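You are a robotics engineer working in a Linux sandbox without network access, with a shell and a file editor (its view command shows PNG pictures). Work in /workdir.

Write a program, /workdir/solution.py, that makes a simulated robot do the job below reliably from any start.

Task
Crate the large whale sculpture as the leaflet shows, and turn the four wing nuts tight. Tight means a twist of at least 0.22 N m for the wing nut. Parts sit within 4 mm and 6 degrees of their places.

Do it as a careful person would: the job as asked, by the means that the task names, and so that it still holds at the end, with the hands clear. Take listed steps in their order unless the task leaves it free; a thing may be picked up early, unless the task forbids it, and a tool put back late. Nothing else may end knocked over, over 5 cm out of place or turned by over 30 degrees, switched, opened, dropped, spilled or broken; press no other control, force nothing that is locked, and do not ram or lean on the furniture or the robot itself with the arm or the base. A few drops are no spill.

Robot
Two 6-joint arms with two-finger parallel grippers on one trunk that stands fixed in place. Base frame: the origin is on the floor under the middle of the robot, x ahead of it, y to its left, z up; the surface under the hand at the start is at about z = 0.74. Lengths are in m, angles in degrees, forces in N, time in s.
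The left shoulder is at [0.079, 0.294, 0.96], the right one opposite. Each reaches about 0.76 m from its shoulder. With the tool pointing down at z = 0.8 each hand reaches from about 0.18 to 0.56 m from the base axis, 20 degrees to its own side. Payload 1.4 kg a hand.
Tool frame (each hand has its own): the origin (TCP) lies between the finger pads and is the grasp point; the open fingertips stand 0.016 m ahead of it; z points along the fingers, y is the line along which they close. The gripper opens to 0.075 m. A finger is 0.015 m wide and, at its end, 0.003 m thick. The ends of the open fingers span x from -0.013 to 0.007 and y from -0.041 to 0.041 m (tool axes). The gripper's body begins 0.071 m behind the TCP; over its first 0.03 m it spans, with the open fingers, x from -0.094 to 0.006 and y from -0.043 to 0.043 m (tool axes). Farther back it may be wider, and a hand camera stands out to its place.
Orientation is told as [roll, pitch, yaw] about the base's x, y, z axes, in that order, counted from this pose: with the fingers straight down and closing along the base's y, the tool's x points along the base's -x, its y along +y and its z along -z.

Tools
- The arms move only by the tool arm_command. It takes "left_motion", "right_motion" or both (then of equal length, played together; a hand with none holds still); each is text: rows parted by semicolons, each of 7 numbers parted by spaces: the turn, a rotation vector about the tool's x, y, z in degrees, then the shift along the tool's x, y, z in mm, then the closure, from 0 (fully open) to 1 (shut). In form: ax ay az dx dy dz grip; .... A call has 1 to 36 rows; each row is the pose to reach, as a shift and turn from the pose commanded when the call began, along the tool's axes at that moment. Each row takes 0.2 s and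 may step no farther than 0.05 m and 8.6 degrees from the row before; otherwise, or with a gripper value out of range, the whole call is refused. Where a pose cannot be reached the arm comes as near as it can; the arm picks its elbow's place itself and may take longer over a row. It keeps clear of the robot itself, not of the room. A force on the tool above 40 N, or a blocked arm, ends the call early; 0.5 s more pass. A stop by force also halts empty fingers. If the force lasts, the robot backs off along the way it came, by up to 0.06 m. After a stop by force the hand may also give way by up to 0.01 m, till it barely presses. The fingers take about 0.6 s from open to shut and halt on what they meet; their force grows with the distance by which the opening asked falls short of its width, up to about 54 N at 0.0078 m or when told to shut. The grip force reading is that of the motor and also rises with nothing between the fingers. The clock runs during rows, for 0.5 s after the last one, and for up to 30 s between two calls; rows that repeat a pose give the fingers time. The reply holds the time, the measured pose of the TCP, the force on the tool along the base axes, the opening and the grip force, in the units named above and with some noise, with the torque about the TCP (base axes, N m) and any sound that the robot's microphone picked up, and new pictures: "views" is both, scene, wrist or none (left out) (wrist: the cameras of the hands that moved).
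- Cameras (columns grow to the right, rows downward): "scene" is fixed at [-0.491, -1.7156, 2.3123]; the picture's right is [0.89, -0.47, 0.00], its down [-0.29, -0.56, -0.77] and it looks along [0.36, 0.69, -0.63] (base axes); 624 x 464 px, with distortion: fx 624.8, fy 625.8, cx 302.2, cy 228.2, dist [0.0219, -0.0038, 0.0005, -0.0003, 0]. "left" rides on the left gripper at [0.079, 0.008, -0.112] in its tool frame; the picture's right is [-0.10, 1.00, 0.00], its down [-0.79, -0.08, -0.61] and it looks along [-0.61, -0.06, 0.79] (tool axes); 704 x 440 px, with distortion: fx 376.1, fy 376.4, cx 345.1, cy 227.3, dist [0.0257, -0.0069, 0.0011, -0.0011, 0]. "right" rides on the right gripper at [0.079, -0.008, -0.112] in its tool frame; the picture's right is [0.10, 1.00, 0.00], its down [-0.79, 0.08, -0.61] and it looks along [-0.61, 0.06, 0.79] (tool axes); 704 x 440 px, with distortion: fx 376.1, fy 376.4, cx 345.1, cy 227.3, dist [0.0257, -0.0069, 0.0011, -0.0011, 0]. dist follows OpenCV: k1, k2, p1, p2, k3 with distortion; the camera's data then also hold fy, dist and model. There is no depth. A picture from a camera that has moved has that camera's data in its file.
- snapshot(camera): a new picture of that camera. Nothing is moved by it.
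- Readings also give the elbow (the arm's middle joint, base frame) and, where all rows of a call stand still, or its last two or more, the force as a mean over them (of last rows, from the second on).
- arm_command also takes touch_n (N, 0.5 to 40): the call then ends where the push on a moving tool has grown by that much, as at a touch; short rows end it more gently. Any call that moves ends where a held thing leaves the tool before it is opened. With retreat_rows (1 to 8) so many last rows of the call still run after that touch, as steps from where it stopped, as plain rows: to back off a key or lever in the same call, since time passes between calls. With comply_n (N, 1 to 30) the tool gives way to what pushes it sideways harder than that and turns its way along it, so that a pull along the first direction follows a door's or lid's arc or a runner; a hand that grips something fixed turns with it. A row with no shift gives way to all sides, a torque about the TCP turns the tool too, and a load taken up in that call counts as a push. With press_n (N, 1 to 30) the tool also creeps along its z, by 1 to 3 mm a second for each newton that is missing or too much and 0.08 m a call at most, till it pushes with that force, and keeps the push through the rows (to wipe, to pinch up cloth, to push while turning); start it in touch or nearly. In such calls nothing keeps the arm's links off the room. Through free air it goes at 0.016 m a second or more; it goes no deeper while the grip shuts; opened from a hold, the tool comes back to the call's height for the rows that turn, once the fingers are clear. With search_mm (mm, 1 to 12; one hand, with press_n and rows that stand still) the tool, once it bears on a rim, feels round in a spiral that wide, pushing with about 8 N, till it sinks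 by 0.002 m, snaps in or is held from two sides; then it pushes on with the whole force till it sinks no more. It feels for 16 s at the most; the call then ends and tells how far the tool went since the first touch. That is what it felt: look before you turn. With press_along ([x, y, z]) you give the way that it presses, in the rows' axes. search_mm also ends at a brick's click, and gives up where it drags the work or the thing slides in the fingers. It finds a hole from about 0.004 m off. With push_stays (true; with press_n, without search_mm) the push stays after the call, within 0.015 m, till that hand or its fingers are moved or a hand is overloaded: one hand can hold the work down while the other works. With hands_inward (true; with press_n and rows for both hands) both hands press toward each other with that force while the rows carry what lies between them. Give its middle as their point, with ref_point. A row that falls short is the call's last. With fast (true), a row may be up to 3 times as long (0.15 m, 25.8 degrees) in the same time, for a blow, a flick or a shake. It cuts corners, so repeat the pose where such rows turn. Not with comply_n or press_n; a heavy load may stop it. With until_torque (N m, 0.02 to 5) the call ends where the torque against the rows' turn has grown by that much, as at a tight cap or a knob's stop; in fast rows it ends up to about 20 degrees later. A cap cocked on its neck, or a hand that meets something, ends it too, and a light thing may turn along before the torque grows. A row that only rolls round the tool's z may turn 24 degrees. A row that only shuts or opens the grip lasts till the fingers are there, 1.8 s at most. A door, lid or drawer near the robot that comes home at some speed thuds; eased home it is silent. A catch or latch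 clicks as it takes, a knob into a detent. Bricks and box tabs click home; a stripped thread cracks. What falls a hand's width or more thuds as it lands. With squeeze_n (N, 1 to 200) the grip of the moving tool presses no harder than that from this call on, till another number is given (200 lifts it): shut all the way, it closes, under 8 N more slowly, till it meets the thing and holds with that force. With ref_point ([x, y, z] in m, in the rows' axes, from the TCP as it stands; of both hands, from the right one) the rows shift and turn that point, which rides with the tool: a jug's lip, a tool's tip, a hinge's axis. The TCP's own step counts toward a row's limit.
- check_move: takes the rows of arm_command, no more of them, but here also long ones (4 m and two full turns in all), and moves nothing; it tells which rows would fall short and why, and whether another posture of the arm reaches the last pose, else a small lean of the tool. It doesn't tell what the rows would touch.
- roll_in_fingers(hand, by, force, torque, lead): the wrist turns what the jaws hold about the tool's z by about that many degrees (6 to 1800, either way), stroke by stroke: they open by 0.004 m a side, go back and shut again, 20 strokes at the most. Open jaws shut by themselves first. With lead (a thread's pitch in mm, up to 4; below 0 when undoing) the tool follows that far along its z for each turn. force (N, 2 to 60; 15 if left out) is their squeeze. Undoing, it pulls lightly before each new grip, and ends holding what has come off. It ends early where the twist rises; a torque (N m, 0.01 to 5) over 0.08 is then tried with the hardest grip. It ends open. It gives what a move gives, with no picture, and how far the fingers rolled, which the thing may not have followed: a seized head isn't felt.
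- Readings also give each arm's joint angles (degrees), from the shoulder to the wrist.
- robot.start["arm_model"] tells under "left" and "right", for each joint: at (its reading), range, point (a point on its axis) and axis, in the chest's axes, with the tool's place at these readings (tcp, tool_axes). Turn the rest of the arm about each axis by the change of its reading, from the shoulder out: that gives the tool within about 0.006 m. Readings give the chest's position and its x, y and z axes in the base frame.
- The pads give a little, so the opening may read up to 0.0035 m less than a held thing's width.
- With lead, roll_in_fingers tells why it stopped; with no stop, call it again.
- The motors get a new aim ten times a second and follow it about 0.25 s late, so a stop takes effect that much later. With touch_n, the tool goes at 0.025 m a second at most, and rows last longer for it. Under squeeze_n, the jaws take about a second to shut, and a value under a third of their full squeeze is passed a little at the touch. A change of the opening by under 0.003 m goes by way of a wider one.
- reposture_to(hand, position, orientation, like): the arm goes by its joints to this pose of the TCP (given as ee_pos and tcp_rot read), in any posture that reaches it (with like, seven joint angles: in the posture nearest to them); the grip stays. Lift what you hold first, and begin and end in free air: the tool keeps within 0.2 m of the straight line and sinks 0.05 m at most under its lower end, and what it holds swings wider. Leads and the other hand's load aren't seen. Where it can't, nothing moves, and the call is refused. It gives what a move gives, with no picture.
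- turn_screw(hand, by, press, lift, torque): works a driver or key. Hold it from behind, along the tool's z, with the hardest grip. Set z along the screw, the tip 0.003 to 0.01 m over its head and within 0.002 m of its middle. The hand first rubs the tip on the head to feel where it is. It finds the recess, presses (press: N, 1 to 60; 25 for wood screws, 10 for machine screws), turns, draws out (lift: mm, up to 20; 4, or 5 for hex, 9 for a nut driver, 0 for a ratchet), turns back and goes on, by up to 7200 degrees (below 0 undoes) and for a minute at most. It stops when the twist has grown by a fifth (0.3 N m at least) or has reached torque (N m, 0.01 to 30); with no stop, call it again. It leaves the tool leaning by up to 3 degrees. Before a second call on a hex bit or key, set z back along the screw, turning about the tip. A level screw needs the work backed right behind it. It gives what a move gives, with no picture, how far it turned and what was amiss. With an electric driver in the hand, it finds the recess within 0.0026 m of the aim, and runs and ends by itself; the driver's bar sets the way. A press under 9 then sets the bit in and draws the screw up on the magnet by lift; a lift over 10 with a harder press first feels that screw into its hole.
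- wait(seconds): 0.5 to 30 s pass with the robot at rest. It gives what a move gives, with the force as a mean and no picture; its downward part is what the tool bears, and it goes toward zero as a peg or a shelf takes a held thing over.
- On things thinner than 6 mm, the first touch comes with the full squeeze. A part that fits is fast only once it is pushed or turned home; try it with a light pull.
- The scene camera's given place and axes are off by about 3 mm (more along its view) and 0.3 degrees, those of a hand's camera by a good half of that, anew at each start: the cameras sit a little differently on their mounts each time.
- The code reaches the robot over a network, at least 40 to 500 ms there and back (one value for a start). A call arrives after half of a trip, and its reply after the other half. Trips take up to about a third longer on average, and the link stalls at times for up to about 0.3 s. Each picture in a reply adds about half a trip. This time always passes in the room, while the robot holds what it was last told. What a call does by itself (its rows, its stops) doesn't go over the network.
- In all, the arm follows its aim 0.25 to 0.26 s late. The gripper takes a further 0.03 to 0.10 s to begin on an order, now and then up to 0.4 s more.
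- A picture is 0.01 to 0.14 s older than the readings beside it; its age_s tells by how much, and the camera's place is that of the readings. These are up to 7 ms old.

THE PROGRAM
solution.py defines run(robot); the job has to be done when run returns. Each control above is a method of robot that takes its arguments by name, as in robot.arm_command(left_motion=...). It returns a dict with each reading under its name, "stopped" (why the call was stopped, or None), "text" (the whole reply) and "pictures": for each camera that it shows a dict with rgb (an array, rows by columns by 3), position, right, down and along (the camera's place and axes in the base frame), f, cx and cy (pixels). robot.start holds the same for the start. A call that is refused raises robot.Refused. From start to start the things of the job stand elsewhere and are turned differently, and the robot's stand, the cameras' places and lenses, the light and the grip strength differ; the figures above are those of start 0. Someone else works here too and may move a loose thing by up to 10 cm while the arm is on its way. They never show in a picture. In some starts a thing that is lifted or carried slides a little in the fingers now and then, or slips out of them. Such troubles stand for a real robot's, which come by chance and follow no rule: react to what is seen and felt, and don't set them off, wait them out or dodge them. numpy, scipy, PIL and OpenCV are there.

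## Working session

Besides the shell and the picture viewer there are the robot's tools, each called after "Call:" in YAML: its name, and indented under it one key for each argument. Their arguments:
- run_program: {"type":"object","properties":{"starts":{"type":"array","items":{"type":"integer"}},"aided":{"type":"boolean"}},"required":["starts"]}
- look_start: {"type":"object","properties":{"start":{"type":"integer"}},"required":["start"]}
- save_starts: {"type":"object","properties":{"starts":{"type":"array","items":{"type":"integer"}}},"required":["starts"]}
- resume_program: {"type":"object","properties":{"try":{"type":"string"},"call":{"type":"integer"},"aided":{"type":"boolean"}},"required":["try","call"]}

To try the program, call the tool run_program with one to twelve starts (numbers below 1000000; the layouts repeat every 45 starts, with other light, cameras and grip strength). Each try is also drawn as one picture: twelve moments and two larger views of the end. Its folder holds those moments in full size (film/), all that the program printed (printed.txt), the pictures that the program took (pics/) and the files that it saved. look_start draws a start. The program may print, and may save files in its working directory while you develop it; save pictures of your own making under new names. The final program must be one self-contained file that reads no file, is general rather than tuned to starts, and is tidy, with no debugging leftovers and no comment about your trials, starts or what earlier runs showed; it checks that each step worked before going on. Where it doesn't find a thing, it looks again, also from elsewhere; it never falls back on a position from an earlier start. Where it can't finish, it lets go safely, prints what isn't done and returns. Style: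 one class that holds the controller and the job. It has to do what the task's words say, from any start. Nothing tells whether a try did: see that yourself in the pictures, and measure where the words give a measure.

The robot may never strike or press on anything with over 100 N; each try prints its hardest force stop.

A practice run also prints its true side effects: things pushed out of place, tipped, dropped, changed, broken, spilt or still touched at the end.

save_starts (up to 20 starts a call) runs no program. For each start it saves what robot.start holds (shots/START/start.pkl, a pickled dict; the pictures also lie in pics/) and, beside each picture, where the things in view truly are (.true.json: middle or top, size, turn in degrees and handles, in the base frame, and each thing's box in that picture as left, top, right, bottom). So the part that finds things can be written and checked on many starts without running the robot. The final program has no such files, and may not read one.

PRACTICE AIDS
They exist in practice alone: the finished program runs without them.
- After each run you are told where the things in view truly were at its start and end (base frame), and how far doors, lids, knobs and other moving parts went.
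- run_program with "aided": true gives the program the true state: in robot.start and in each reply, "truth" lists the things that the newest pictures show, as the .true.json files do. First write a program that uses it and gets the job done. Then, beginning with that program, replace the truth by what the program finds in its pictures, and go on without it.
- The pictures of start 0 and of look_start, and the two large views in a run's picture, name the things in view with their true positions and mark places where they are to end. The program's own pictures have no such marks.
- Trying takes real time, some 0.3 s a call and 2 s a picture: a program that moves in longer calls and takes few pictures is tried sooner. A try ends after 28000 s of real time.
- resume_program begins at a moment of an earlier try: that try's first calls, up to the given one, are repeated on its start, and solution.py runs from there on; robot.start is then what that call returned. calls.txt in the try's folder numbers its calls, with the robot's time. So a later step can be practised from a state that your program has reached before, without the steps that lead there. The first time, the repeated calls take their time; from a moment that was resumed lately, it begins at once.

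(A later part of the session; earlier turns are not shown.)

```bash
cd /workdir; cat src/g_*.py | head -420
```

```text
# ---------------------------------------------------------------- the controller and the job

BENCH = np.array([[-260, -600], [268, 580]]) * MM       # where the loose parts may lie
OPEN = 0.075
STANDOFF = 0.035                                        # how far back along the fingers a grasp begins
PLAY = 0.011                                            # how much wider than a part the fingers come to it
FELL_SHORT = "it fell short"
SQUEEZE = 30                                            # the cost of a grasp at which the hand may brush something
PARKED = np.radians([-8, -22, 106, 78, 90, 0])
AROUND_NUT = 0.052                                      # the opening at which the fingers pass round a nut's wings
TIGHT = 0.4                                             # N m beyond a nut's running twist; the job asks for 0.22
ROLL = 12 * DEG                                         # how far a flat part leans as it is fed into its seat
# How it is fed in by its two low corners: the rows that each stage takes; the corners' heights, their gaps to the side wall
# and the first one's gap to the end wall (mm); the share of the roll; the first one's push on the end wall, on the side wall
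# and downward, and the second one's on the side wall and downward (N).
DIP = np.array([(0, 6.0, 14.0, 3, 3.0, 2.5, 1.0, 0.0, 0.0, 0.0, 0.0, 0.0),
                (2, 2.0, 10.0, 3, 3.0, 2.5, 1.0, 0.0, 0.0, 0.0, 0.0, 0.0),
                (2, -1.5, 7.0, 3, 3.0, 2.5, 1.0, 0.0, 0.0, 0.8, 0.0, 0.0),
                (1, -1.5, 7.0, 3, 3.0, 2.5, 1.0, 0.0, 0.0, 0.8, 0.0, 0.0),
                (2, -3.5, 5.5, 0, 2.5, 2.5, 1.0, 0.0, 1.8, 0.8, 0.0, 0.0),
                (1, -3.5, 5.5, 0, 2.5, 2.5, 1.0, 0.0, 1.8, 0.8, 0.0, 0.0),
                (2, -4.0, 5.0, 0, 2.5, 2.5, 1.0, 0.0, 0.6, 1.2, 0.0, 0.0),
                (2, -4.0, 5.0, 0, 2.5, 0.0, 1.0, 1.8, 0.4, 0.4, 0.0, 0.0),
                (1, -4.0, 5.0, 0, 2.5, 0.0, 1.0, 1.8, 0.4, 0.4, 0.0, 0.0),
                (3, -4.0, -1.5, 0, 2.5, 0.0, 1.0, 0.8, 0.4, 0.6, 0.0, 0.6),
                (2, -4.0, -3.5, 0, 0.0, 0.0, 1.0, 0.4, 0.4, 0.6, 1.5, 0.7),
                (1, -4.0, -3.5, 0, 0.0, 0.0, 1.0, 0.4, 0.4, 0.6, 1.5, 0.7),
                (3, -6.0, -6.0, 0, 0.0, 0.0, 0.5, 0.0, 0.4, 1.0, 0.4, 1.0),
                (3, -12.0, -12.0, 0, 0.0, 0.0, 0.0, 0.0, 0.0, 0.7, 0.0, 0.7),
                (1, -12.0, -12.0, 0, 0.0, 0.0, 0.0, 0.0, 0.0, 0.7, 0.0, 0.7)])
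NO_MOVE = Record(cost=np.inf)


def cheaper(*moves):
    return min(moves, key=lambda move: move.cost)


class Crater:
    def __init__(self, robot):
        self.robot, self.kit, self.room, self.stand = robot, make_kit(), room_shape(), stand_shape()
        self.steps = make_steps(self.kit)
        self.arms = [Record(name=name, side=side, at=k * ARM_STATES, balls=hand_balls(side), q=None, play=np.zeros(6),
                            sag=np.zeros(6), grip=0.0, held=None, mat=None, lookouts=lookouts(side))
                     for k, (name, side) in enumerate((("left", -1), ("right", 1)))]
        self.left, self.right = self.arms
        self.x = np.tile(np.concatenate([mean for mean, _ in ERRORS]), 2)
        self.P = np.diag(np.tile(np.concatenate([sd for _, sd in ERRORS]), 2) ** 2)
        for axis, (where, doubt) in enumerate(((0.46, 0.07), (-0.07, 0.08), (0.74 - TABLE * MM, 0.004))):
            both = [arm.at + ROOT.start + axis for arm in self.arms]
            self.x[both] = -where
            self.P[np.ix_(both, both)] += doubt ** 2
        self.things, self.ghosts, self.floor = [], [], TABLE * MM
        self.base = self.add_thing(self.kit.base, pose(), np.zeros((6, 6)))
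        self.read(robot.start)
        for arm in self.arms:
            arm.aim = chain(arm.side, arm.q)[6]
            self.find_mount(arm, robot.start["pictures"][arm.name])

    # ------------------------------------------------------------ readings and the filter

    def call(self, control, **arguments):
        reply = getattr(self.robot, control)(**arguments)
        self.read(reply)
        return reply

    def read(self, reply):
        """Takes in the readings; the joint angles are rounded, so the tool's pose is used to refine them."""
        for arm in self.arms:
            q = np.radians(np.delete(reply[arm.name + "_joint angles"], 2))
            R = Rotation.from_euler("xyz", reply[arm.name + "_tcp_rot"], degrees=True).as_matrix() * (-1, 1, -1)
            frames = chain(arm.side, q)
            weights = np.repeat([1 / (0.05 * MM), 1 / (0.03 * DEG)], 3)
            A = np.vstack([jacobian(arm.side, frames) * weights[:, None], np.eye(6) * weights[3]])
            miss = offset(frames[6], pose(reply[arm.name + "_ee_pos"], R)) * weights
            q = q + np.linalg.lstsq(A, np.r_[miss, np.zeros(6)], rcond=None)[0]
            if arm.q is not None:
                self.note_motion(arm, q - arm.q)
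            arm.q, arm.width = q, reply[arm.name + "_gripper_width"]
            arm.force = np.array(reply.get(arm.name + "_mean force", reply[arm.name + "_wrist_force"]))
            arm.torque = np.array(reply[arm.name + "_torque"])
            arm.posture = {key: [float(value) for value in reply[arm.name + reading]] for key, reading in
                           (("position", "_ee_pos"), ("orientation", "_tcp_rot"), ("like", "_joint angles"))}

    def note_motion(self, arm, step):
        """The joints' play is taken up against the motion, and what held only for the last posture fades."""
        step = np.where(np.abs(step) > 0.06 * DEG, step, 0)
        arm.play = np.clip(arm.play - step / (0.3 * DEG), -1, 1)
        keep, local = np.exp(-norm(step) / (40 * DEG)), np.arange(LOCAL.start, LOCAL.stop) + arm.at
        self.x[local] *= keep
        self.P[local] *= keep
        self.P[:, local] *= keep
        self.P[local, local] += (1 - keep ** 2) * ERRORS[1][1] ** 2

    def add_thing(self, part, T, cov):
        thing = Record(part=part, at=len(self.P), arm=None, seat=None, rack=None, lost=False, stopovers=0,
                       grudges=np.zeros(2 * len(part.grasps)))
        self.P = np.pad(self.P, (0, 6))
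        self.things.append(thing)
        self.reset(thing, T, cov)
        return thing

    def reset(self, thing, T, cov, arm=None):
        """Forgets what was known of the thing's pose; T is in the tool's frame if an arm holds it."""
        own = slice(thing.at, thing.at + 6)
        self.P[own], self.P[:, own] = 0, 0
        self.P[own, own] = cov
        thing.T, thing.arm = T, arm

    def joint_errors(self, arm, q):
        """How far the joints are from their readings, and what each of the filter's terms adds to that."""
        torque = weight_torques(arm.side, chain(arm.side, q), arm.held.part.weight if arm.held else 0.0)
        terms = np.stack(np.broadcast_arrays(1.0, 1.0, arm.play, torque, np.tanh(torque / 0.05)), -2)
        return (terms * self.x[arm.at:arm.at + ROOT.start].reshape(5, 6)).sum(-2), terms

    def root(self, arm):
        errors = self.x[arm.at:][ROOT]
        return shifted(swung(pose(), errors[3:], shoulder(arm.side)), errors[:3])

    def frames(self, arm, q=None):
        """The true frames of the arm's joints and of its tool at the readings q."""
        q = arm.q if q is None else q
        root = self.root(arm)
        frames = [root @ F for F in chain(arm.side, q + self.joint_errors(arm, q)[0])]
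        return frames[:6] + [nudge(frames[6], self.x[arm.at:][TOOL])]

    def tool(self, arm, q=None):
        return self.frames(arm, q)[6]

    def readings_for(self, arm, T):
        """The readings at which the tool is truly at T; not finite where it cannot get there."""
        q = joints_for(arm.side, inv(self.root(arm)) @ T @ inv(nudge(pose(), self.x[arm.at:][TOOL])))
        return q - self.joint_errors(arm, q)[0]

    def tool_jacobian(self, arm):
        """How the filter's state nudges the tool, in its own axes."""
        frames, H = self.frames(arm), np.zeros((6, len(self.P)))
        own = H[:, arm.at:arm.at + ARM_STATES]
        own[:, :ROOT.start] = np.tile(jacobian(arm.side, frames), 5) * self.joint_errors(arm, arm.q)[1].ravel()
        own[:, ROOT] = adjoint(inv(frames[6]) @ pose(frames[0][:3, 3]))
        own[:, TOOL] = np.eye(6)
        return H

    def where(self, thing):
        return self.tool(thing.arm) @ thing.T if thing.arm else thing.T

    def sight_jacobian(self, arm, thing):
        """How the filter's state nudges the thing as the arm's camera sees it, in the thing's axes."""
        H = np.zeros((6, len(self.P)))
        H[:, thing.at:thing.at + 6] = np.eye(6)
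        if thing.arm is not arm:
            H -= adjoint(inv(self.where(thing)) @ self.tool(arm)) @ self.tool_jacobian(arm)
            if thing.arm:
                H += adjoint(inv(thing.T)) @ self.tool_jacobian(thing.arm)
        return H

    def update(self, H, S, step, info):
        """The Kalman update for a sighting whose nudge had the covariance S and came out as step."""
        gain = np.linalg.solve(S, H @ self.P).T
        change = gain @ step
        self.P = self.P - gain @ (S - np.linalg.inv(np.linalg.inv(S) + info)) @ gain.T
        self.P = (self.P + self.P.T) / 2
        self.x = self.x + change[:len(self.x)]
        for thing in self.things:
            thing.T = nudge(thing.T, change[thing.at:thing.at + 6])

    # ------------------------------------------------------------ seeing

    def find_mount(self, arm, picture):
        """Finds where the camera sits on the hand from the open fingers in its picture."""
        u, _, v = np.linalg.svd(np.c_[picture["right"], picture["down"], picture["along"]])
        view, shape, doubt = make_view(picture), fingertip_shape(), spread(2.2, 0.01)
        view.T = inv(arm.aim) @ pose(picture["position"], u @ v)
        start = climb(lambda tries, blur: self.support([view], shape, tries, blur), pose(), doubt, (6, 4, 2, 1))[0]
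        fit = fit_shape([view], shape, pose(), doubt, (), (4, 3, 2), start)
        arm.mount = view.T = inv(fit.T) @ view.T if fit.share > 0.7 else view.T
        arm.lens = Record(f=view.f, c=view.c, dist=view.dist, free=view.free & 1 - silhouette(view, finger_bodies(0), 12))

    def picture(self, arm):
        """A new view from the arm's camera, with the robot's own parts masked."""
        for _ in range(4):
            before = np.array([a.q for a in self.arms])
            reply = self.call("arm_command", views="wrist", **{arm.name + "_motion": f"0 0 0 0 0 0 {arm.grip:.3f}"})
            if np.abs([a.q for a in self.arms] - before).max() < 0.2 * DEG:
                break
        view = make_view(reply["pictures"][arm.name])
        view.arm = arm
        view.T = self.tool(arm) @ arm.mount
        bodies = [apply(self.tool(arm), corners) for corners in finger_bodies(arm.width)]
        view.free &= 1 - silhouette(view, bodies, 5)
        other = self.other(arm)
        middles, radii = self.balls(other, other.q, other.width)
        view.free &= 1 - silhouette(view, middles[:, None] + radii[:, None, None] * CUBE * 0.85, 6)
        rows, columns = np.indices(view.free.shape)
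        rays = np.dstack([(np.dstack([columns, rows]) - view.c) / view.f, np.ones(rows.shape)]) @ view.T[:3, :3].T
        view.free &= ~self.under_platform(arm, view.T[:3, 3], rays)
        return view

    def under_platform(self, arm, eyes, rays):
        """Which downward rays meet the robot's own platform, which stands out over the bench."""
        x, _, z = apply(self.root(arm), PLATFORM_EDGE)
        return (rays[..., 2] < 0) & (eyes[..., 2] > z) & ((x - eyes[..., 0]) * rays[..., 2] < (z - eyes[..., 2]) * rays[..., 0])

    def other(self, arm):
        return self.right if arm is self.left else self.left

    def scenery(self, *but):
        return [(t.part.shape, self.where(t)) for t in self.things if not any(t is b for b in but)]

    def track(self, view, thing, least=0.6, start=None):
        """Fits a thing to the newest view; if enough of its edges are there, the filter learns from it."""
        arm, shape = view.arm, thing.part.shape
        view.T = self.tool(arm) @ arm.mount
        T, others, H = self.where(thing), self.scenery(thing), self.sight_jacobian(arm, thing)
        S = H @ self.P @ H.T + spread(0.08, 0.03)
        points, tangents = visible_edges(view, shape, T, others)
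        if len(points) < 12:
            return Record(found=False, share=0.0, seen=0.0)
        J = pixel_jacobian(view, points, trace(view, points, tangents, T)[1], T)
        doubt = np.sqrt(((J @ S) * J).sum(1).mean())
        fits = [fit_shape([view], shape, T, S, others, (5, 3, 2, 2) if doubt > 1 else (3, 2, 2), start)]
        if start is None and fits[0].share < 0.92:
            cov = 4 * S + spread(0.3, 0.03)
            sizes, ways = np.linalg.eigh(np.linalg.cholesky(cov).T @ J.T @ J @ np.linalg.cholesky(cov) / len(J))
            ways = (np.linalg.cholesky(cov) @ ways / np.sqrt(np.maximum(sizes, 1))).T[-3:]
            starts = [nudge(T, way * pixels_off) for way in ways for pixels_off in (3, -3)]
            mask = view.free & 1 - self.cover(view, thing)
            blurs = [blur for blur in (8, 4, 2) if blur < 3 * max(doubt, 0.7)] + [1]
            starts.append(climb(lambda tries, blur: self.support([view], shape, tries, blur, [mask]), T, cov, blurs)[0])
            fits += [fit_shape([view], shape, T, cov, others, (3, 2, 2), start) for start in starts]
        for fit in fits:
            fit.step = offset(T, fit.T)
            fit.surprise = fit.step @ np.linalg.solve(S, fit.step)
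        fit = max(fits, key=lambda f: f.share - 0.001 * f.surprise)
        fit.found = fit.share > least + 0.002 * fit.surprise and fit.seen > 10
        if fit.found:
            if fit.surprise > 25:
                self.doubt(arm, thing, fit.surprise / 12)
                return self.track(view, thing, least, fit.T)
            info = fit.info * min(1.0, (100 / fit.seen) ** 0.5) * fit.share ** 6
            self.update(H, S, fit.step, info @ np.linalg.inv(np.eye(6) + spread(0.05, 0.02) @ info))
        return fit

    def doubt(self, arm, thing, factor):
        """Widens the filter's doubt about an arm and a thing after a sighting that it did not expect, though not beyond
        the doubt about the arm that it began with."""
        scale, own = np.ones(len(self.P)), slice(arm.at, arm.at + ARM_STATES)
        scale[own] = scale[thing.at:thing.at + 6] = factor ** 0.5
        self.P = self.P * np.outer(scale, scale)
        first = np.concatenate([sd for _, sd in ERRORS])
        first[ROOT][:3] = 0.1
        self.P -= self.P[:, own] @ np.linalg.solve(self.P[own, own] + np.diag(first ** 2) * factor / (factor - 1), self.P[own])

    def cover(self, view, thing):
        """The mask of the things that are nearer to the camera than this one, or stand on it."""
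        eye = view.T[:3, 3]
        far = np.inf if thing is self.base else norm(apply(self.where(thing), thing.part.shape.middle) - eye)
        bodies = [apply(T, corners) for shape, T in self.scenery(thing, self.base) for corners in shape.corners]
        return silhouette(view, [body for body in bodies if norm(body.mean(0) - eye) < far])

    @staticmethod
    def support(views, shape, tries, blur, masks=None):
        """How well the views bear out the shape's edges at each of the poses in tries."""
        found = [edge_support(v, shape, tries, blur, masks and masks[k]) for k, v in enumerate(views)]
        strength, number = np.sum(found, 0)
        return strength / (number + 0.25)

    def colours(self, view):
        """Masks of the bench's green mat and of the parts' colours, judged against the mat's own tint."""
        if not hasattr(view, "masks"):
            red, blue, light = tints(view)
            green = (red < -0.04) & (blue < 0.06) & (light > 3.6) & (view.free > 0)
            if green.sum() > 20000 or view.arm.mat is None:
                view.arm.mat = [np.median(image[green]) for image in (red, blue, light)]
            red, blue, light = red - view.arm.mat[0], blue - view.arm.mat[1], light - view.arm.mat[2]
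            masks = dict(mat=(red < 0.09) & (blue < 0.1) & (light > -1.0) & (light < 0.5),
                         wood=(red > 0.14) & (blue < 0.1) & (red < 0.95), red=red > 0.62,
                         grey=(red > 0.08) & (red < 0.5) & (blue > -0.08 + 0.2 * red))
            view.masks = {name: mask.astype(np.uint8) & view.free for name, mask in masks.items()}
            view.masks["mat"] = cv2.erode(view.masks["mat"], np.ones((5, 5), np.uint8))
        return view.masks

    def detect(self, views, part, rests, area, count=1, but=(), level=TABLE * MM):
        """Searches the views for parts of one kind that rest in the area and are not yet known; the best come first."""
        shape, others = part.shape, self.scenery(*but)
        pitch = float(np.clip(norm(shape.half) / 12, 3.5 * MM, 7 * MM))
        bodies = [body for s, P in others for corners in s.corners if (body := apply(P, corners))[:, 2].max() > level + 2 * MM]
        blank = [view.free & 1 - silhouette(view, bodies, 1) for view in views]
        tries = []
        for rest in rests:
            reach = norm(apply(rest, np.vstack(shape.corners))[:, :2]).max()
            period = part.period if rest is part.rests[0] else 2 * np.pi
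            yaws = np.arange(0, period, np.clip(1.5 * pitch / reach, 3 * DEG, 15 * DEG))
            tries.append(self.plausible(views, blank, part, grid(area, pitch, level), about(2, yaws) @ rest))
        tries = np.concatenate(tries)
        scores = np.zeros((len(views), len(tries)))
        for k, (view, mask) in enumerate(zip(views, blank)):
            own = self.colour_votes([view], [mask], part, apply(tries, shape.core[:10]))[0] > 0.45
            if own.any():
                strength, number = edge_support(view, shape, tries[own], 3, mask, 60)
                scores[k, own] = (strength - 0.3 * number) / (number + 0.3)
        total, found = (np.maximum(scores, 0) ** 2).sum(0), []
        for _ in range(4 * count + 6 if len(tries) else 0):
            best = total.argmax()
            if total[best] < 0.01 or sum(fit.share > 0.85 for fit in found) >= count:
                break
            T, k = tries[best], scores[:, best].argmax()
            total[norm(offset(T, tries) / np.repeat([2.5 * pitch, 0.5], 3)) < 1] = 0
            fits = [self.refine(views[k:k + 1], part, T, pitch, others, blank[k:k + 1])]
            if T[2, 2] < 0.999:
                fits.append(self.refine(views, part, fits[0], pitch, others, blank))
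            fit = max((self.rate(views, blank, part, T, others) for T in fits), key=lambda f: f.merit)
            rivals = [f for f in found if distance(shape, apply(inv(f.T) @ fit.T, shape.core)).min() < 1 * MM]
            if fit.share > 0.78 and fit.merit > max([8] + [f.merit for f in rivals]):
                found = [f for f in found if not any(f is rival for rival in rivals)] + [fit]
                if fit.share > 0.85:
                    total[distance(shape, apply(inv(fit.T) @ tries, shape.core[:8])).min(1) < 4 * MM] = 0
        return sorted(found, key=lambda f: -f.merit)[:count]

    def colour_votes(self, views, blank, part, points):
        """For sets of points within a part: the best share of its colour in any view, and the worst share of mat."""
        votes = []
        for view, mask in zip(views, blank):
            at = cells(view, project(view, points))
            masks = self.colours(view)
            votes.append([(masks[part.colour][at] & mask[at]).mean(-1), masks["mat"][at].mean(-1)])
        return np.max(votes, 0)

    def plausible(self, views, blank, part, places, turns):
        """The poses, of all turns at all places, at which the pictures show the part's colour."""
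        core = apply(turns, part.shape.core)
        central = core[0, np.argmin(norm(core[0, :, :2]))] * EZ
        ring = central + np.c_[circle(0.25 * part.shape.half[:2].min(), n=5), np.zeros(5)]
        coloured, mat = self.colour_votes(views, blank, part, places[:, None] + ring)
        places = places[(coloured > 0.1) & (mat < 0.7)]
        tries = []
        for T, points in zip(turns, core):
            left = places
            for count, least, most in ((5, 0.3, 0.5), (16, 0.5, 0.26)):
                coloured, mat = self.colour_votes(views, blank, part, left[:, None] + points[:count])
                left = left[(coloured > least) & (mat < most)]
            tries.append(shifted(T, left))
        return np.concatenate(tries)

    def refine(self, views, part, T, pitch, others, masks):
        """Fits a rough find to some views."""
        shape = part.shape
        swing = min(pitch / norm(shape.half[:2]) / DEG, 12)
        rise, tilt = (1.0, 0.3) if T[2, 2] > 0.999 else (4.0, 4.0)
        cov = spread(np.array([pitch / MM, pitch / MM, rise]), np.array([tilt, tilt, swing]), T[:3, :3].T)
        blurs, reaches = ((2, 1), (3, 2, 2)) if len(views) == 1 else ((4, 3, 2), (6, 5, 4, 3))
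        start = climb(lambda tries, blur: self.support(views, shape, tries, blur, masks), T, cov, blurs, 120)[0]
        return fit_shape(views, shape, T, 2 * cov, others, reaches, start).T

    def rate(self, views, blank, part, T, others):
        """Weighs what all views say for the pose T and for those that look nearly like it, and gives the best."""
        shape, cov, fits = part.shape, spread(2.2, 0.7), []
        for view, mask in zip(views, blank):
            if len(visible_edges(view, shape, T, others)[0]) > 25:
                start = climb(lambda tries, blur: self.support([view], shape, tries, blur, [mask]), T, cov, (3, 1), 100)[0]
                near = max((fit_shape([view], shape, T, cov, others, (3, 2), s) for s in (start, T)), key=lambda f: f.share)
                fits.append([fit_shape([view], shape, near.T @ guise, cov, others, (2,)) for guise in part.guises])
        if not fits:
            return Record(T=T, merit=0.0, share=0.0, lead=0.0)
        seen, share = np.moveaxis([[(f.seen, f.share) for f in row] for row in fits], -1, 0)
        merits = (seen * (share - 0.6)).sum(0)
        k = merits.argmax()
        weights = seen[:, k] * share[:, k] ** 6 + 1e-9
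        T = T @ part.guises[k]
        T = nudge(T, weights @ offset(T, np.array([row[k].T for row in fits])) / weights.sum())
        return Record(T=T, merit=merits[k], share=seen[:, k] @ share[:, k] / (seen[:, k].sum() + 1),
                      lead=merits[k] - np.delete(merits, k).max(initial=0))

    @staticmethod
    def resting(T, shift_mm, turn_deg):
        """The covariance of a thing that rests on something level."""
        return spread(np.array([shift_mm, shift_mm, 0.4]), np.array([0.25, 0.25, turn_deg]), T[:3, :3].T)

    def find_base(self, view):
        """Searches one view for the base while the arm's errors are still unknown."""
        shape, H = self.kit.base.shape, self.sight_jacobian(view.arm, self.base)
        S = H @ self.P @ H.T + spread(1, 0.1)
        tries = nudge(pose(), np.random.default_rng(0).standard_normal((30000, 6)) @ np.linalg.cholesky(S).T * 1.1)
        coloured, mat = self.colour_votes([view], [view.free], self.kit.base, apply(tries, PLATE_POINTS))
        tries = tries[(coloured > 0.35) & (mat < 0.15)]
        if not len(tries):
            return False
        scores = self.support([view], shape, tries, 8)
        near = np.linalg.inv(np.linalg.inv(S) + np.linalg.inv(spread(np.array([8, 8, 15]), np.array([3, 3, 3]))))
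        fits = []
        for _ in range(10):
            T = tries[scores.argmax()]
            scores[norm(tries[:, :2, 3] - T[:2, 3]) < 12 * MM] = 0
            start = climb(lambda tries, blur: self.support([view], shape, tries, blur), T, near, (6, 4, 3, 2))[0]
            fits.append(fit_shape([view], shape, pose(), S, (), (6, 4, 3, 2, 2), start))
        best = max(fits, key=lambda f: f.share * f.seen / (f.seen + 100))
        return best.seen > 200 and self.track(view, self.base, 0.6, best.T).found

    # ------------------------------------------------------------ keeping clear

    def balls(self, arm, q, width, held=False):
        """Balls that cover the hand and forearm at the readings q, with points on what the hand holds."""
        frames = self.frames(arm, q)
        local, radii = spread_hand(arm.balls, width)
        if held and arm.held:
            shape = arm.held.part.shape
            local, radii = np.vstack([local, apply(arm.held.T, shape.skin)]), np.r_[radii, shape.radii]
        middles, more = arm_balls(frames)
        return np.concatenate([apply(frames[6], local), middles], -2), np.r_[radii, more]

    def clearance(self, arm, q, width, scenery, held=False, beside=None):
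        """The least gap, up to 40 mm, between the arm and anything else, for each posture in q.
        beside holds the postures of the other arm to reckon with, if not its present one."""
        middles, radii = self.balls(arm, q, width, held)
        gaps = gaps_to([(self.room, pose()), (self.stand, self.root(arm)), *scenery], middles, radii, 40 * MM)
        gaps = np.minimum(gaps, middles[..., 2] - self.floor - radii + 1 * MM).min(-1)
        # The robot keeps its own distance from its body, and goes by its readings in that.
        local, sizes = spread_hand(arm.balls[::3], width)
        gaps = np.minimum(gaps, gaps_to([(self.stand, pose())], apply(chain(arm.side, q)[6], local), sizes + 8 * MM, 40 * MM).min(-1))
```

```bash
cd /workdir; cat src/g_*.py | sed -n 420,807p
```

```text
        gaps = np.minimum(gaps, gaps_to([(self.stand, pose())], apply(chain(arm.side, q)[6], local), sizes + 8 * MM, 40 * MM).min(-1))
        other = self.other(arm)
        others, sizes = self.balls(other, np.atleast_2d(other.q if beside is None else beside), other.width, True)
        mine, its = (radii > 7 * MM) | (radii < 2 * MM), (sizes > 7 * MM) | (sizes < 2 * MM)
        apart = cdist(others[:, its].reshape(-1, 3), middles[..., mine, :].reshape(-1, 3)) - np.tile(sizes[its], len(others))[:, None]
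        return np.minimum(gaps, (apart.min(0).reshape(*gaps.shape, -1) - radii[mine]).min(-1) - 20 * MM)

    def obstacles(self, *but):
        return self.scenery(*but, *[a.held for a in self.arms if a.held]) + self.ghosts

    # ------------------------------------------------------------ moving

    def send(self, arm, aims, grip=None, **options):
        """Sends joint aims as rows. Returns why the motion was stopped, if it was."""
        arm.grip = arm.grip if grip is None else grip
        poses = chain(arm.side, np.array(aims))[6]
        while len(poses):
            steps = offset(arm.aim, poses[:36])
            turned = np.cumsum(norm(offset(np.concatenate([[arm.aim], poses[:len(steps) - 1]]), poses[:36])[:, 3:]))
            steps = steps[turned < 175 * DEG]
            rows = np.c_[steps[:, 3:] / DEG, steps[:, :3] / MM, np.full(len(steps), arm.grip)]
            text = ";".join(" ".join(f"{v:.3f}" for v in row) for row in rows)
            reply = self.call("arm_command", **{arm.name + "_motion": text}, **options)
            short = "out of reach" in reply["text"] and np.abs(steps).max() > 1e-4
            if reply["stopped"] or short:
                arm.aim = chain(arm.side, arm.q)[6]
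                if not reply["stopped"]:
                    self.take_up_aim(arm)
                self.feel_hold(arm)
                return reply["stopped"] or FELL_SHORT
            arm.aim, poses = poses[len(steps) - 1], poses[len(steps):]
        return None

    def take_up_aim(self, arm):
        """Makes the pose that the arm has reached the one from which its next rows count."""
        arm.aim, arm.sag = chain(arm.side, arm.q)[6], np.zeros(6)
        with suppress(self.robot.Refused):
            self.call("reposture_to", hand=arm.name, **arm.posture)

    def aim_of(self, arm):
        return joints_for(arm.side, arm.aim)

    def follow(self, arm, path, pace=45 * MM, grip=None, hold=0, **options):
        """Goes along a path of readings, at most pace a row."""
        path = np.vstack([arm.q, path])
        poses = chain(arm.side, path)[6]
        steps = offset(poses[:-1], poses[1:])
        pace = np.broadcast_to(pace, len(path))[1:]
        turns = np.maximum(norm(steps[:, 3:]), np.abs(np.diff(path, axis=0)).max(1))
        time = np.r_[0, np.cumsum(np.maximum(norm(steps[:, :3]) / pace, turns / (pace / MM * 0.11 + 2) / DEG))]
        count = max(1, int(np.ceil(time[-1] + min(time[-1] // 2, 2))))
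        marks = np.cumsum(np.minimum(np.minimum(np.arange(1, count + 1), np.arange(count, 0, -1)), 3))
        rows = np.stack([np.interp(marks / marks[-1] * time[-1], time, joint) for joint in path.T], 1)
        rows[-1] = path[-1]
        return self.drive(arm, rows, grip, hold, **options)

    def drive(self, arm, rows, grip=None, hold=0, push=None, wait=False, **options):
        """Goes through readings, one a row, aiming ahead of each joint by what its friction holds it back.
        push holds the force and torque, about the TCP, that the hand is to bear on something with in each row.
        With wait, the fingers are set before the arm moves."""
        aims, first, way = [], arm.q, np.clip((self.aim_of(arm) - arm.q - arm.sag) / friction(arm.side, arm.q), -1, 1)
        for last, q in zip([first, *rows], rows):
            way = np.where(np.abs(q - last) > 0.04 * DEG, np.sign(q - last), 0.7 * way if len(rows) == 1 else way)
            aims.append(q + arm.sag + friction(arm.side, q) * way)
        if push is not None:
            for k, wrench in enumerate(np.broadcast_to(push, (len(rows), 6))):
                frames = self.frames(arm, rows[k])
                aims[k] = aims[k] + (wrench.reshape(2, 3) @ frames[6][:3, :3]).ravel() @ jacobian(arm.side, frames) / STIFFNESS
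        aims = self.within_limits(arm, aims + aims[-1:] * hold, 3 if options.get("fast") else 1)
        stopped = self.send(arm, [self.aim_of(arm)] * bool(wait) + aims, grip, **options)
        if push is None and not stopped:
            self.learn_sag(arm, np.where(np.abs(arm.q - first) > 0.15 * DEG, way, np.nan))
        return stopped

    def within_limits(self, arm, aims, stride):
        """The aims, with more of them where a step would be too long for one row."""
        result = [self.aim_of(arm)]
        for q in aims:
            q = within_range(arm.side, q)
            for count in range(1, 99):
                between = np.linspace(result[-1], q, count + 1)
                poses = chain(arm.side, between)[6]
                if (norm(offset(poses[:-1], poses[1:]).reshape(-1, 2, 3)) < np.array([48 * MM, 8.3 * DEG]) * stride).all():
                    break
            result += list(between[1:])
        return result[1:]

    def learn_sag(self, arm, way):
        """What is left of the aim's lead beside friction is the load's doing."""
        lead, trail = self.aim_of(arm) - arm.q, friction(arm.side, arm.q)
        moving = np.where(np.isnan(way), arm.sag, lead - trail * np.nan_to_num(way))
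        arm.sag = np.clip(arm.sag + 0.3 * (moving - arm.sag), lead - 1.5 * trail, lead + 1.5 * trail).clip(-1.5 * DEG, 1.5 * DEG)

    def line(self, arm, goal, start=None):
        """The readings along the straight way of the tool to a goal."""
        start = self.tool(arm) if start is None else start
        step = offset(start, goal)
        count = 2 + int(max(norm(step[:3]) / (8 * MM), norm(step[3:]) / (4 * DEG)))
        return self.readings_for(arm, nudge(start, np.outer(np.arange(1, count + 1) / count, step)))

    def slide(self, arm, goal, pace=15 * MM, **options):
        return self.follow(arm, self.line(arm, goal), pace, **options)

    def settle(self, arm, goal, within, point=(0, 0, 0), tries=5):
        """Corrects the tool till a point that rides with it is within so many metres of where it belongs."""
        for attempt in range(tries + 1):
            miss = norm((apply(self.tool(arm), point) - apply(goal, point)) * (1, 1, 0.5))
            if miss < within or attempt == tries:
                return miss
            self.follow(arm, self.readings_for(arm, goal), 6 * MM)

    def set_opening(self, arm, width, **options):
        return self.send(arm, [self.aim_of(arm)], float(np.clip(1 - width / OPEN, 0, 1)), **options)

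    def raised(self, arm, q):
        """Postures above and behind q through which the arm may come to it or leave it."""
        T, result = self.tool(arm, q), []
        inward = unit((self.frames(arm, q)[0][:3, 3] - T[:3, 3]) * (1, 1, 0))
        for height in (T[2, 3] + 0.05, T[2, 3] + 0.11, 0.27):
            tries = shifted(T, EZ * max(height - T[2, 3], 0.02) + np.outer(np.arange(-2, 12) * 0.02, inward))
            postures = self.readings_for(arm, tries)
            costs = strain(postures) + np.abs(np.arange(-2, 12)) * 0.15
            if np.isfinite(costs.min()):
                result.append(postures[costs.argmin()])
        return result

    def escape(self, arm, q, width, scenery):
        """Small steps from the readings q toward open space."""
        ways = unit([(x, y, z) for x in (-1, 0, 1) for y in (-1, 0, 1) for z in (0, 1, 3) if x or y or z]) * 0.021
        path, gap = [q], self.clearance(arm, q, width, scenery, True)
        while gap < 25 * MM and len(path) < 7:
            tries = self.readings_for(arm, shifted(self.tool(arm, path[-1]), np.multiply.outer((1 / 3, 2 / 3, 1), ways)))
            gaps = self.clearance(arm, tries, width, scenery, True)
            usable = np.isfinite(strain(tries[-1])) & (gaps.min(0) > gap - 1 * MM)
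            if not usable.any():
                break
            best = np.where(usable, gaps.mean(0) + 0.3 * ways[:, 2], -np.inf).argmax()
            path, gap = path + [tries[-1, best]], gaps[-1, best]
        return path

    def detours(self, arm, q, width, scenery):
        """A few postures round the readings q toward which the room grows fastest."""
        sizes = np.outer(np.linspace(0.3, 2, 300), np.radians([8, 8, 8, 12, 12, 15]))
        steps = np.random.default_rng(0).standard_normal((300, 6)) * sizes
        steps = steps[np.isfinite(strain(q + steps))]
        gaps = self.clearance(arm, q + np.multiply.outer((0.15, 0.3, 0.6, 1), steps), width, scenery, True)
        return q + steps[np.argsort(-gaps.sum(0) - 3 * gaps.min(0))[:3]]

    def route(self, arm, goal, width):
        """The shortest of some ways through joint space that keeps clear, with the gap at each of its steps."""
        scenery, start = self.obstacles(), arm.q
        ends = self.tool(arm, np.array([start, goal]))[:, :3, 3]
        gaps_at_ends = self.clearance(arm, np.array([start, goal]), width, scenery, True)
        middles, known = [[], *[[np.radians([a, 5, 75, 75, 90, a])] for a in (0, 30)]], {}

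        def leg(a, b):
            key = (a.tobytes(), b.tobytes())
            if key not in known:
                length = norm(np.subtract(*self.tool(arm, np.array([a, b]))[:, :3, 3]))
                count = 2 + int(max(np.abs(b - a).max() / (3 * DEG), length / 0.012))
                path = a + np.outer(np.arange(1, count + 1) / count, b - a)
                gaps = self.clearance(arm, path, width, scenery, True)
                away = norm(self.tool(arm, path)[:, None, :3, 3] - ends)
                wanted = np.minimum((gaps_at_ends - 3 * MM + 0.2 * away).min(1), 28 * MM)
                known[key] = Record(path=path, gaps=gaps, spare=(gaps - wanted).min())
            return known[key]

        def exits(end, wide):
            firsts = [[end], self.escape(arm, end, width, scenery)]
            firsts = firsts[:1 + (len(firsts[1]) > 1)] + [[end, q] for q in (self.detours(arm, end, width, scenery) if wide else ())]
            return [first + more for first in firsts for more in [[]] + [[q] for q in self.raised(arm, first[-1])]]

        spare, best = -np.inf, None
        for wide in (False, True):
            outs, ins = exits(start, wide), exits(goal, wide)
            ways = [a + m + b[::-1] for a in outs for b in ins for m in middles]
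            ways.sort(key=lambda way: norm(np.diff(way, axis=0) * (1, 1, 1, 0.6, 0.5, 0.3)).sum() + 0.05 * len(way))
            for way in ways:
                pairs = list(zip(way, way[1:]))
                if spare < 0 and all(leg(a, b).spare > spare for a, b in [pairs[-1], *pairs]):
                    best = [leg(a, b) for a, b in pairs]
                    spare = min(part.spare for part in best)
            gaps = np.concatenate([part.gaps for part in best])
            if spare >= 0 or gaps.min() >= min(4 * MM, gaps_at_ends.min() - 3 * MM):
                return np.vstack([part.path for part in best]), gaps
        raise RuntimeError("there is no clear way for the " + arm.name + " arm")

    def make_room(self, arm, postures):
        """Parks the other arm if it is in the way of these postures."""
        near, parked = (self.clearance(arm, postures, OPEN, [], True, beside) for beside in (None, PARKED))
        if (near < np.minimum(parked, 15 * MM)).any() and not self.other(arm).held:
            self.park(self.other(arm))

    def travel(self, arm, goal, width=None):
        """Goes to the readings goal by a clear way, slowly where it is narrow, with the fingers set to a width first."""
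        other, load, width = self.other(arm), arm.held, arm.width if width is None else width
        if goal is not PARKED:
            if self.clearance(arm, goal, width, self.obstacles(), True, PARKED) < -6 * MM:
                raise RuntimeError(f"there is no room for the {arm.name} arm where it is to go")
            self.make_room(arm, goal)
        change, widest = not arm.held and abs(width - arm.width) > 2 * MM, max(width, arm.width)
        if change and self.clearance(arm, arm.q, widest, self.obstacles()) < 4 * MM:
            self.follow(arm, self.escape(arm, arm.q, widest, self.obstacles()), 12 * MM)
        for last in (goal is PARKED or self.parked(other) or other.held, True):
            try:
                path, gaps = self.route(arm, goal, width)
                pace = np.clip(8 * MM + 1.1 * np.r_[gaps[0], gaps], 12 * MM, 45 * MM)
                stopped = self.follow(arm, path, pace, 1 - width / OPEN if change else None, wait=change)
                if not stopped and self.arrive(arm, goal):
                    return
                raise RuntimeError(f"the {arm.name} arm was stopped on its way: {stopped or FELL_SHORT}")
            except RuntimeError:
                if last or arm.held is not load:
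                    raise
                self.park(other)

    def arrive(self, arm, goal):
        """Tells whether a free motion has ended near its goal; if it has not, the arm takes up its aim anew and tries once more."""
        def miss():
            return norm(self.tool(arm)[:3, 3] - self.tool(arm, goal)[:3, 3])

        if miss() > 12 * MM:
            blocked = norm(arm.force) > 7
            self.take_up_aim(arm)
            if not blocked:
                self.follow(arm, [goal], 10 * MM)
        return miss() < 20 * MM

    @staticmethod
    def parked(arm):
        return np.abs(PARKED - arm.q).max() < 4 * DEG

    def park(self, arm):
        """Folds the arm out of the way at its own side."""
        if not self.parked(arm):
            self.travel(arm, PARKED)

    def vantage(self, arm, points, ranges, slant, beside=None):
        """The best posture, or None, from which the camera sees these points; slant gives the cost of each line of sight."""
        target, other = points.mean(0), self.other(arm)
        heading = np.arctan2(*(target - self.frames(arm)[0][:3, 3])[1::-1])
        turns = np.array([tool_turn(heading / DEG + yaw, tilt) for yaw in range(-105, 106, 15) for tilt in range(-20, 56, 10)])
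        ray = arm.mount[:3, :3] @ unit([*((np.array((345, 95)) - arm.lens.c) / arm.lens.f), 1])
        tries = np.concatenate([pose(target - turns @ (arm.mount[:3, 3] + r * ray), turns) for r in ranges])
        postures = np.vstack([arm.q, self.readings_for(arm, tries)])
        postures = postures[np.isfinite(strain(postures))]
        cameras = self.tool(arm, postures) @ arm.mount
        sights = target - cameras[:, :3, 3]
        costs = (strain(postures) + slant(unit(sights)) + 0.1 * norm(postures - arm.q) + 0.2 * (norm(postures - arm.q) > 0)
                 + 4 * np.maximum(norm(sights) - ranges[0], 0))
        shown = self.sight(arm, cameras, points) > 0
        order = np.argsort(costs + 4 * (1 - shown.mean(1)))[:120]
        order = order[self.clearance(arm, postures[order], 0.02, self.obstacles(), True, beside) > 25 * MM]
        middles, radii = self.balls(other, other.q if beside is None else np.atleast_2d(beside)[-1], other.width)
        for k in order:
            eye = cameras[k, :3, 3]
            rays = unit(points - eye)
            along = np.clip((middles - eye) @ rays.T, 0, norm(points - eye))
            shown[k] &= (norm(middles[:, None] - eye - along[..., None] * rays) > radii[:, None] + 3 * MM).all(0)
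            for shape, T in self.obstacles():
                shown[k] &= ~hidden(shape, apply(inv(T), eye), apply(inv(T), points))
        order = order[shown[order].any(1)]
        return postures[min(order, key=lambda k: costs[k] + 4 * (1 - shown[k].mean()))] if len(order) else None

    def look_at(self, arm, points, ranges):
        """Takes the camera to a good place above some points; the view, or None if there is no such place."""
        goal = self.vantage(arm, np.atleast_2d(points), ranges, lambda sights: 4 * (1 + sights[:, 2]), PARKED)
        if goal is None:
            return None
        self.park(self.other(arm))
        self.travel(arm, goal, None if arm.held else 0.0)
        return self.picture(arm)

    # ------------------------------------------------------------ finding things

    def scan(self, points, wishes):
        """Takes the view that shows the most of the points that are wished for, and lessens the wish for these."""
        options = []
        for arm in self.arms:
            cameras = self.tool(arm, arm.lookouts) @ arm.mount
            some = np.flatnonzero(wishes > 0.02 * wishes.max())[::1 + len(points) // 500]
            gains = self.sight(arm, cameras, points[some]) @ wishes[some]
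            way = norm(arm.lookouts - arm.q) + 2.0 * (not self.parked(self.other(arm)))
            options += [(gains[k] / (1 + 0.15 * way[k]), arm, arm.lookouts[k]) for k in np.argsort(-gains)[:60]]
        for _, arm, goal in sorted(options, key=lambda option: -option[0]):
            if self.clearance(arm, goal, 0.0, self.obstacles(), True, PARKED) > 30 * MM:
                self.park(self.other(arm))
                self.travel(arm, goal, None if arm.held else 0.0)
                view = self.picture(arm)
                self.track(view, self.base)
                view.T = self.tool(arm) @ arm.mount
                shown = np.minimum(2 * self.sight(arm, view.T, points), 1)
                for shape, T in self.scenery():
                    shown[hidden(shape, apply(inv(T), view.T[:3, 3]), apply(inv(T), points))] *= 0.4
                wishes *= 1 - 0.8 * shown
                return view
        raise RuntimeError("no arm can get to a place to look from")

    def sight(self, arm, cameras, points):
        """How well each camera pose shows each point past the shut fingers, from 0 to 1."""
        local = apply(inv(cameras), points)
        steep = (cameras[..., None, 2, 3] - points[:, 2]) / norm(local)
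        inside = arm.lens.free[cells(arm.lens, pixels(arm.lens, local))] * (local[..., 2] > 0.05)
        inside *= ~self.under_platform(arm, cameras[..., None, :3, 3], points - cameras[..., None, :3, 3])
        return inside * np.clip(0.36 / norm(local), 0, 1) ** 2 * steep ** 2

    def keep_high(self, high):
        """While a tall thing may stand anywhere, the hands stay above its height."""
        self.floor = (TABLE + 90 * high) * MM

    def first_sight(self, arm):
        """Looks for the base, to learn the arm's errors."""
        for x, y, reach in ((0, 0, 0.45), (-0.06, -0.09, 0.45), (0.06, 0.09, 0.45), (0.08, -0.08, 0.35), (-0.08, 0.08, 0.35)):
            view = self.look_at(arm, (x, y, 0), (reach, reach + 0.05, reach - 0.05))
            if view and self.find_base(view):
                return
        raise RuntimeError("the " + arm.name + " hand's camera does not find the base")

    def inspect(self, views, parts, near, reach):
        """Takes a close look at the likeliest place, within about reach of near, that is neither bare nor explained.
        Adds the view to the others and gives the place."""
        points = grid(self.bench, 4 * MM, (TABLE + 3) * MM)
        bodies = [apply(T, corners) for shape, T in self.scenery() for corners in shape.corners]
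        worth, coloured = 1.0 * (gaps_to([(self.room, pose()), *self.scenery()], points, 0.0, 8 * MM) > 5 * MM), False
        for view in views:
            at, masks, known = cells(view, project(view, points)), self.colours(view), silhouette(view, bodies, 3)
            shown = (view.free[at] > 0) & (known[at] == 0)
            coloured = coloured | shown & np.any([masks[part.colour][at] for part in parts], 0)
            worth *= (1 - masks["mat"][at]) * np.where(shown & (norm(points - view.T[:3, 3]) < 0.28), 0.15, 1)
            worth *= np.where(norm(points - getattr(view, "target", EZ)) < 0.03, 0.1, 1)
        image = (worth * (0.3 + coloured)).reshape(len(np.unique(points[:, 1])), -1)
        worth = (cv2.GaussianBlur(image, (0, 0), 1.8) - 0.7 * cv2.GaussianBlur(image, (0, 0), 9)).ravel()
        target = points[(worth * np.exp(-(norm(points[:, :2] - near[:2]) / reach) ** 2)).argmax()]
        for arm in self.arms if target[1] > 0.06 else self.arms[::-1]:
            if view := self.look_at(arm, target + CUBE * (0.02, 0.02, 0), (0.21, 0.26, 0.32, 0.4)):
                self.track(view, self.base)
                view.T, view.target = self.tool(arm) @ arm.mount, target
                views.append(view)
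                break
        return target

    def survey(self):
        """Looks over the bench till all parts are found; those that are not count as lost."""
        kit, points = self.kit, grid(BENCH, 15 * MM, (TABLE + 2) * MM)
        wishes, views, missing = 1.0 * (distance(kit.base.shape, points) > 0), [], []
        self.keep_high(True)
        for arm in self.arms:
            self.first_sight(arm)
        for looks in (9, 1, 2, 2, 2, 2):
            views += [self.scan(points, wishes) for _ in range(looks)]
            for _ in range(2 if missing else 0):
                self.inspect(views, missing, np.zeros(3), 0.5)
            fine = grid(BENCH, 5 * MM, TABLE * MM)
            bare = np.any([self.colours(view)["mat"][cells(view, project(view, fine))] for view in views], 0)
            self.bench = np.percentile(fine[bare, :2], (0.3, 99.7), 0)
            missing = self.identify(views)
            self.keep_high(any(part is not kit.nut for part in missing))
            if not missing:
                break
            inside = (np.clip(points[:, :2], *self.bench) == points[:, :2]).all(1)
            mat = np.any([self.colours(view)["mat"][cells(view, project(view, points))] for view in views], 0)
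            wishes = np.where(mat, 0.05, 1) * inside * (gaps_to(self.scenery(), points, 0.0, 8 * MM) > 5 * MM) * (wishes + 0.05)
        self.keep_high(False)
        for name, (filled, empty) in kit.racks.items():
            if among(filled, missing):
                raise LookupError("the rack of " + name + " slats cannot be found")
            rack = self.of_kind(filled)[0]
            rack.part = empty
            for place in rack_places():
                slat = self.add_thing(getattr(kit, name), rack.T @ place, self.resting(rack.T, 3, 1))
                slat.rack, slat.place = rack, place
        for part in missing:
            self.add_thing(part, pose(-EZ), spread(1, 1)).lost = True

    def identify(self, views):
        """Searches the views for the parts that are not yet known, the large ones first; gives those still missing."""
        kit = self.kit
        wanted = [(kit.racks["long"][0], 1), (kit.racks["short"][0], 1), (kit.lid, 1), (kit.whale, 1), (kit.post, 4),
                  (kit.cradle, 2), (kit.nut, 4)]
        for part, count in wanted:
            for rests in (part.rests[:1], part.rests[1:]):
                missing = count - len(self.of_kind(part))
                for fit in self.detect(views, part, rests, self.bench + [[-0.015], [0.015]], missing) if missing and rests else ():
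                    self.add_thing(part, fit.T, self.resting(fit.T, 3, 2))
        return [part for part, count in wanted for _ in range(count - len(self.of_kind(part)))]

    def of_kind(self, part):
        return [thing for thing in self.things if thing.part is part]
```

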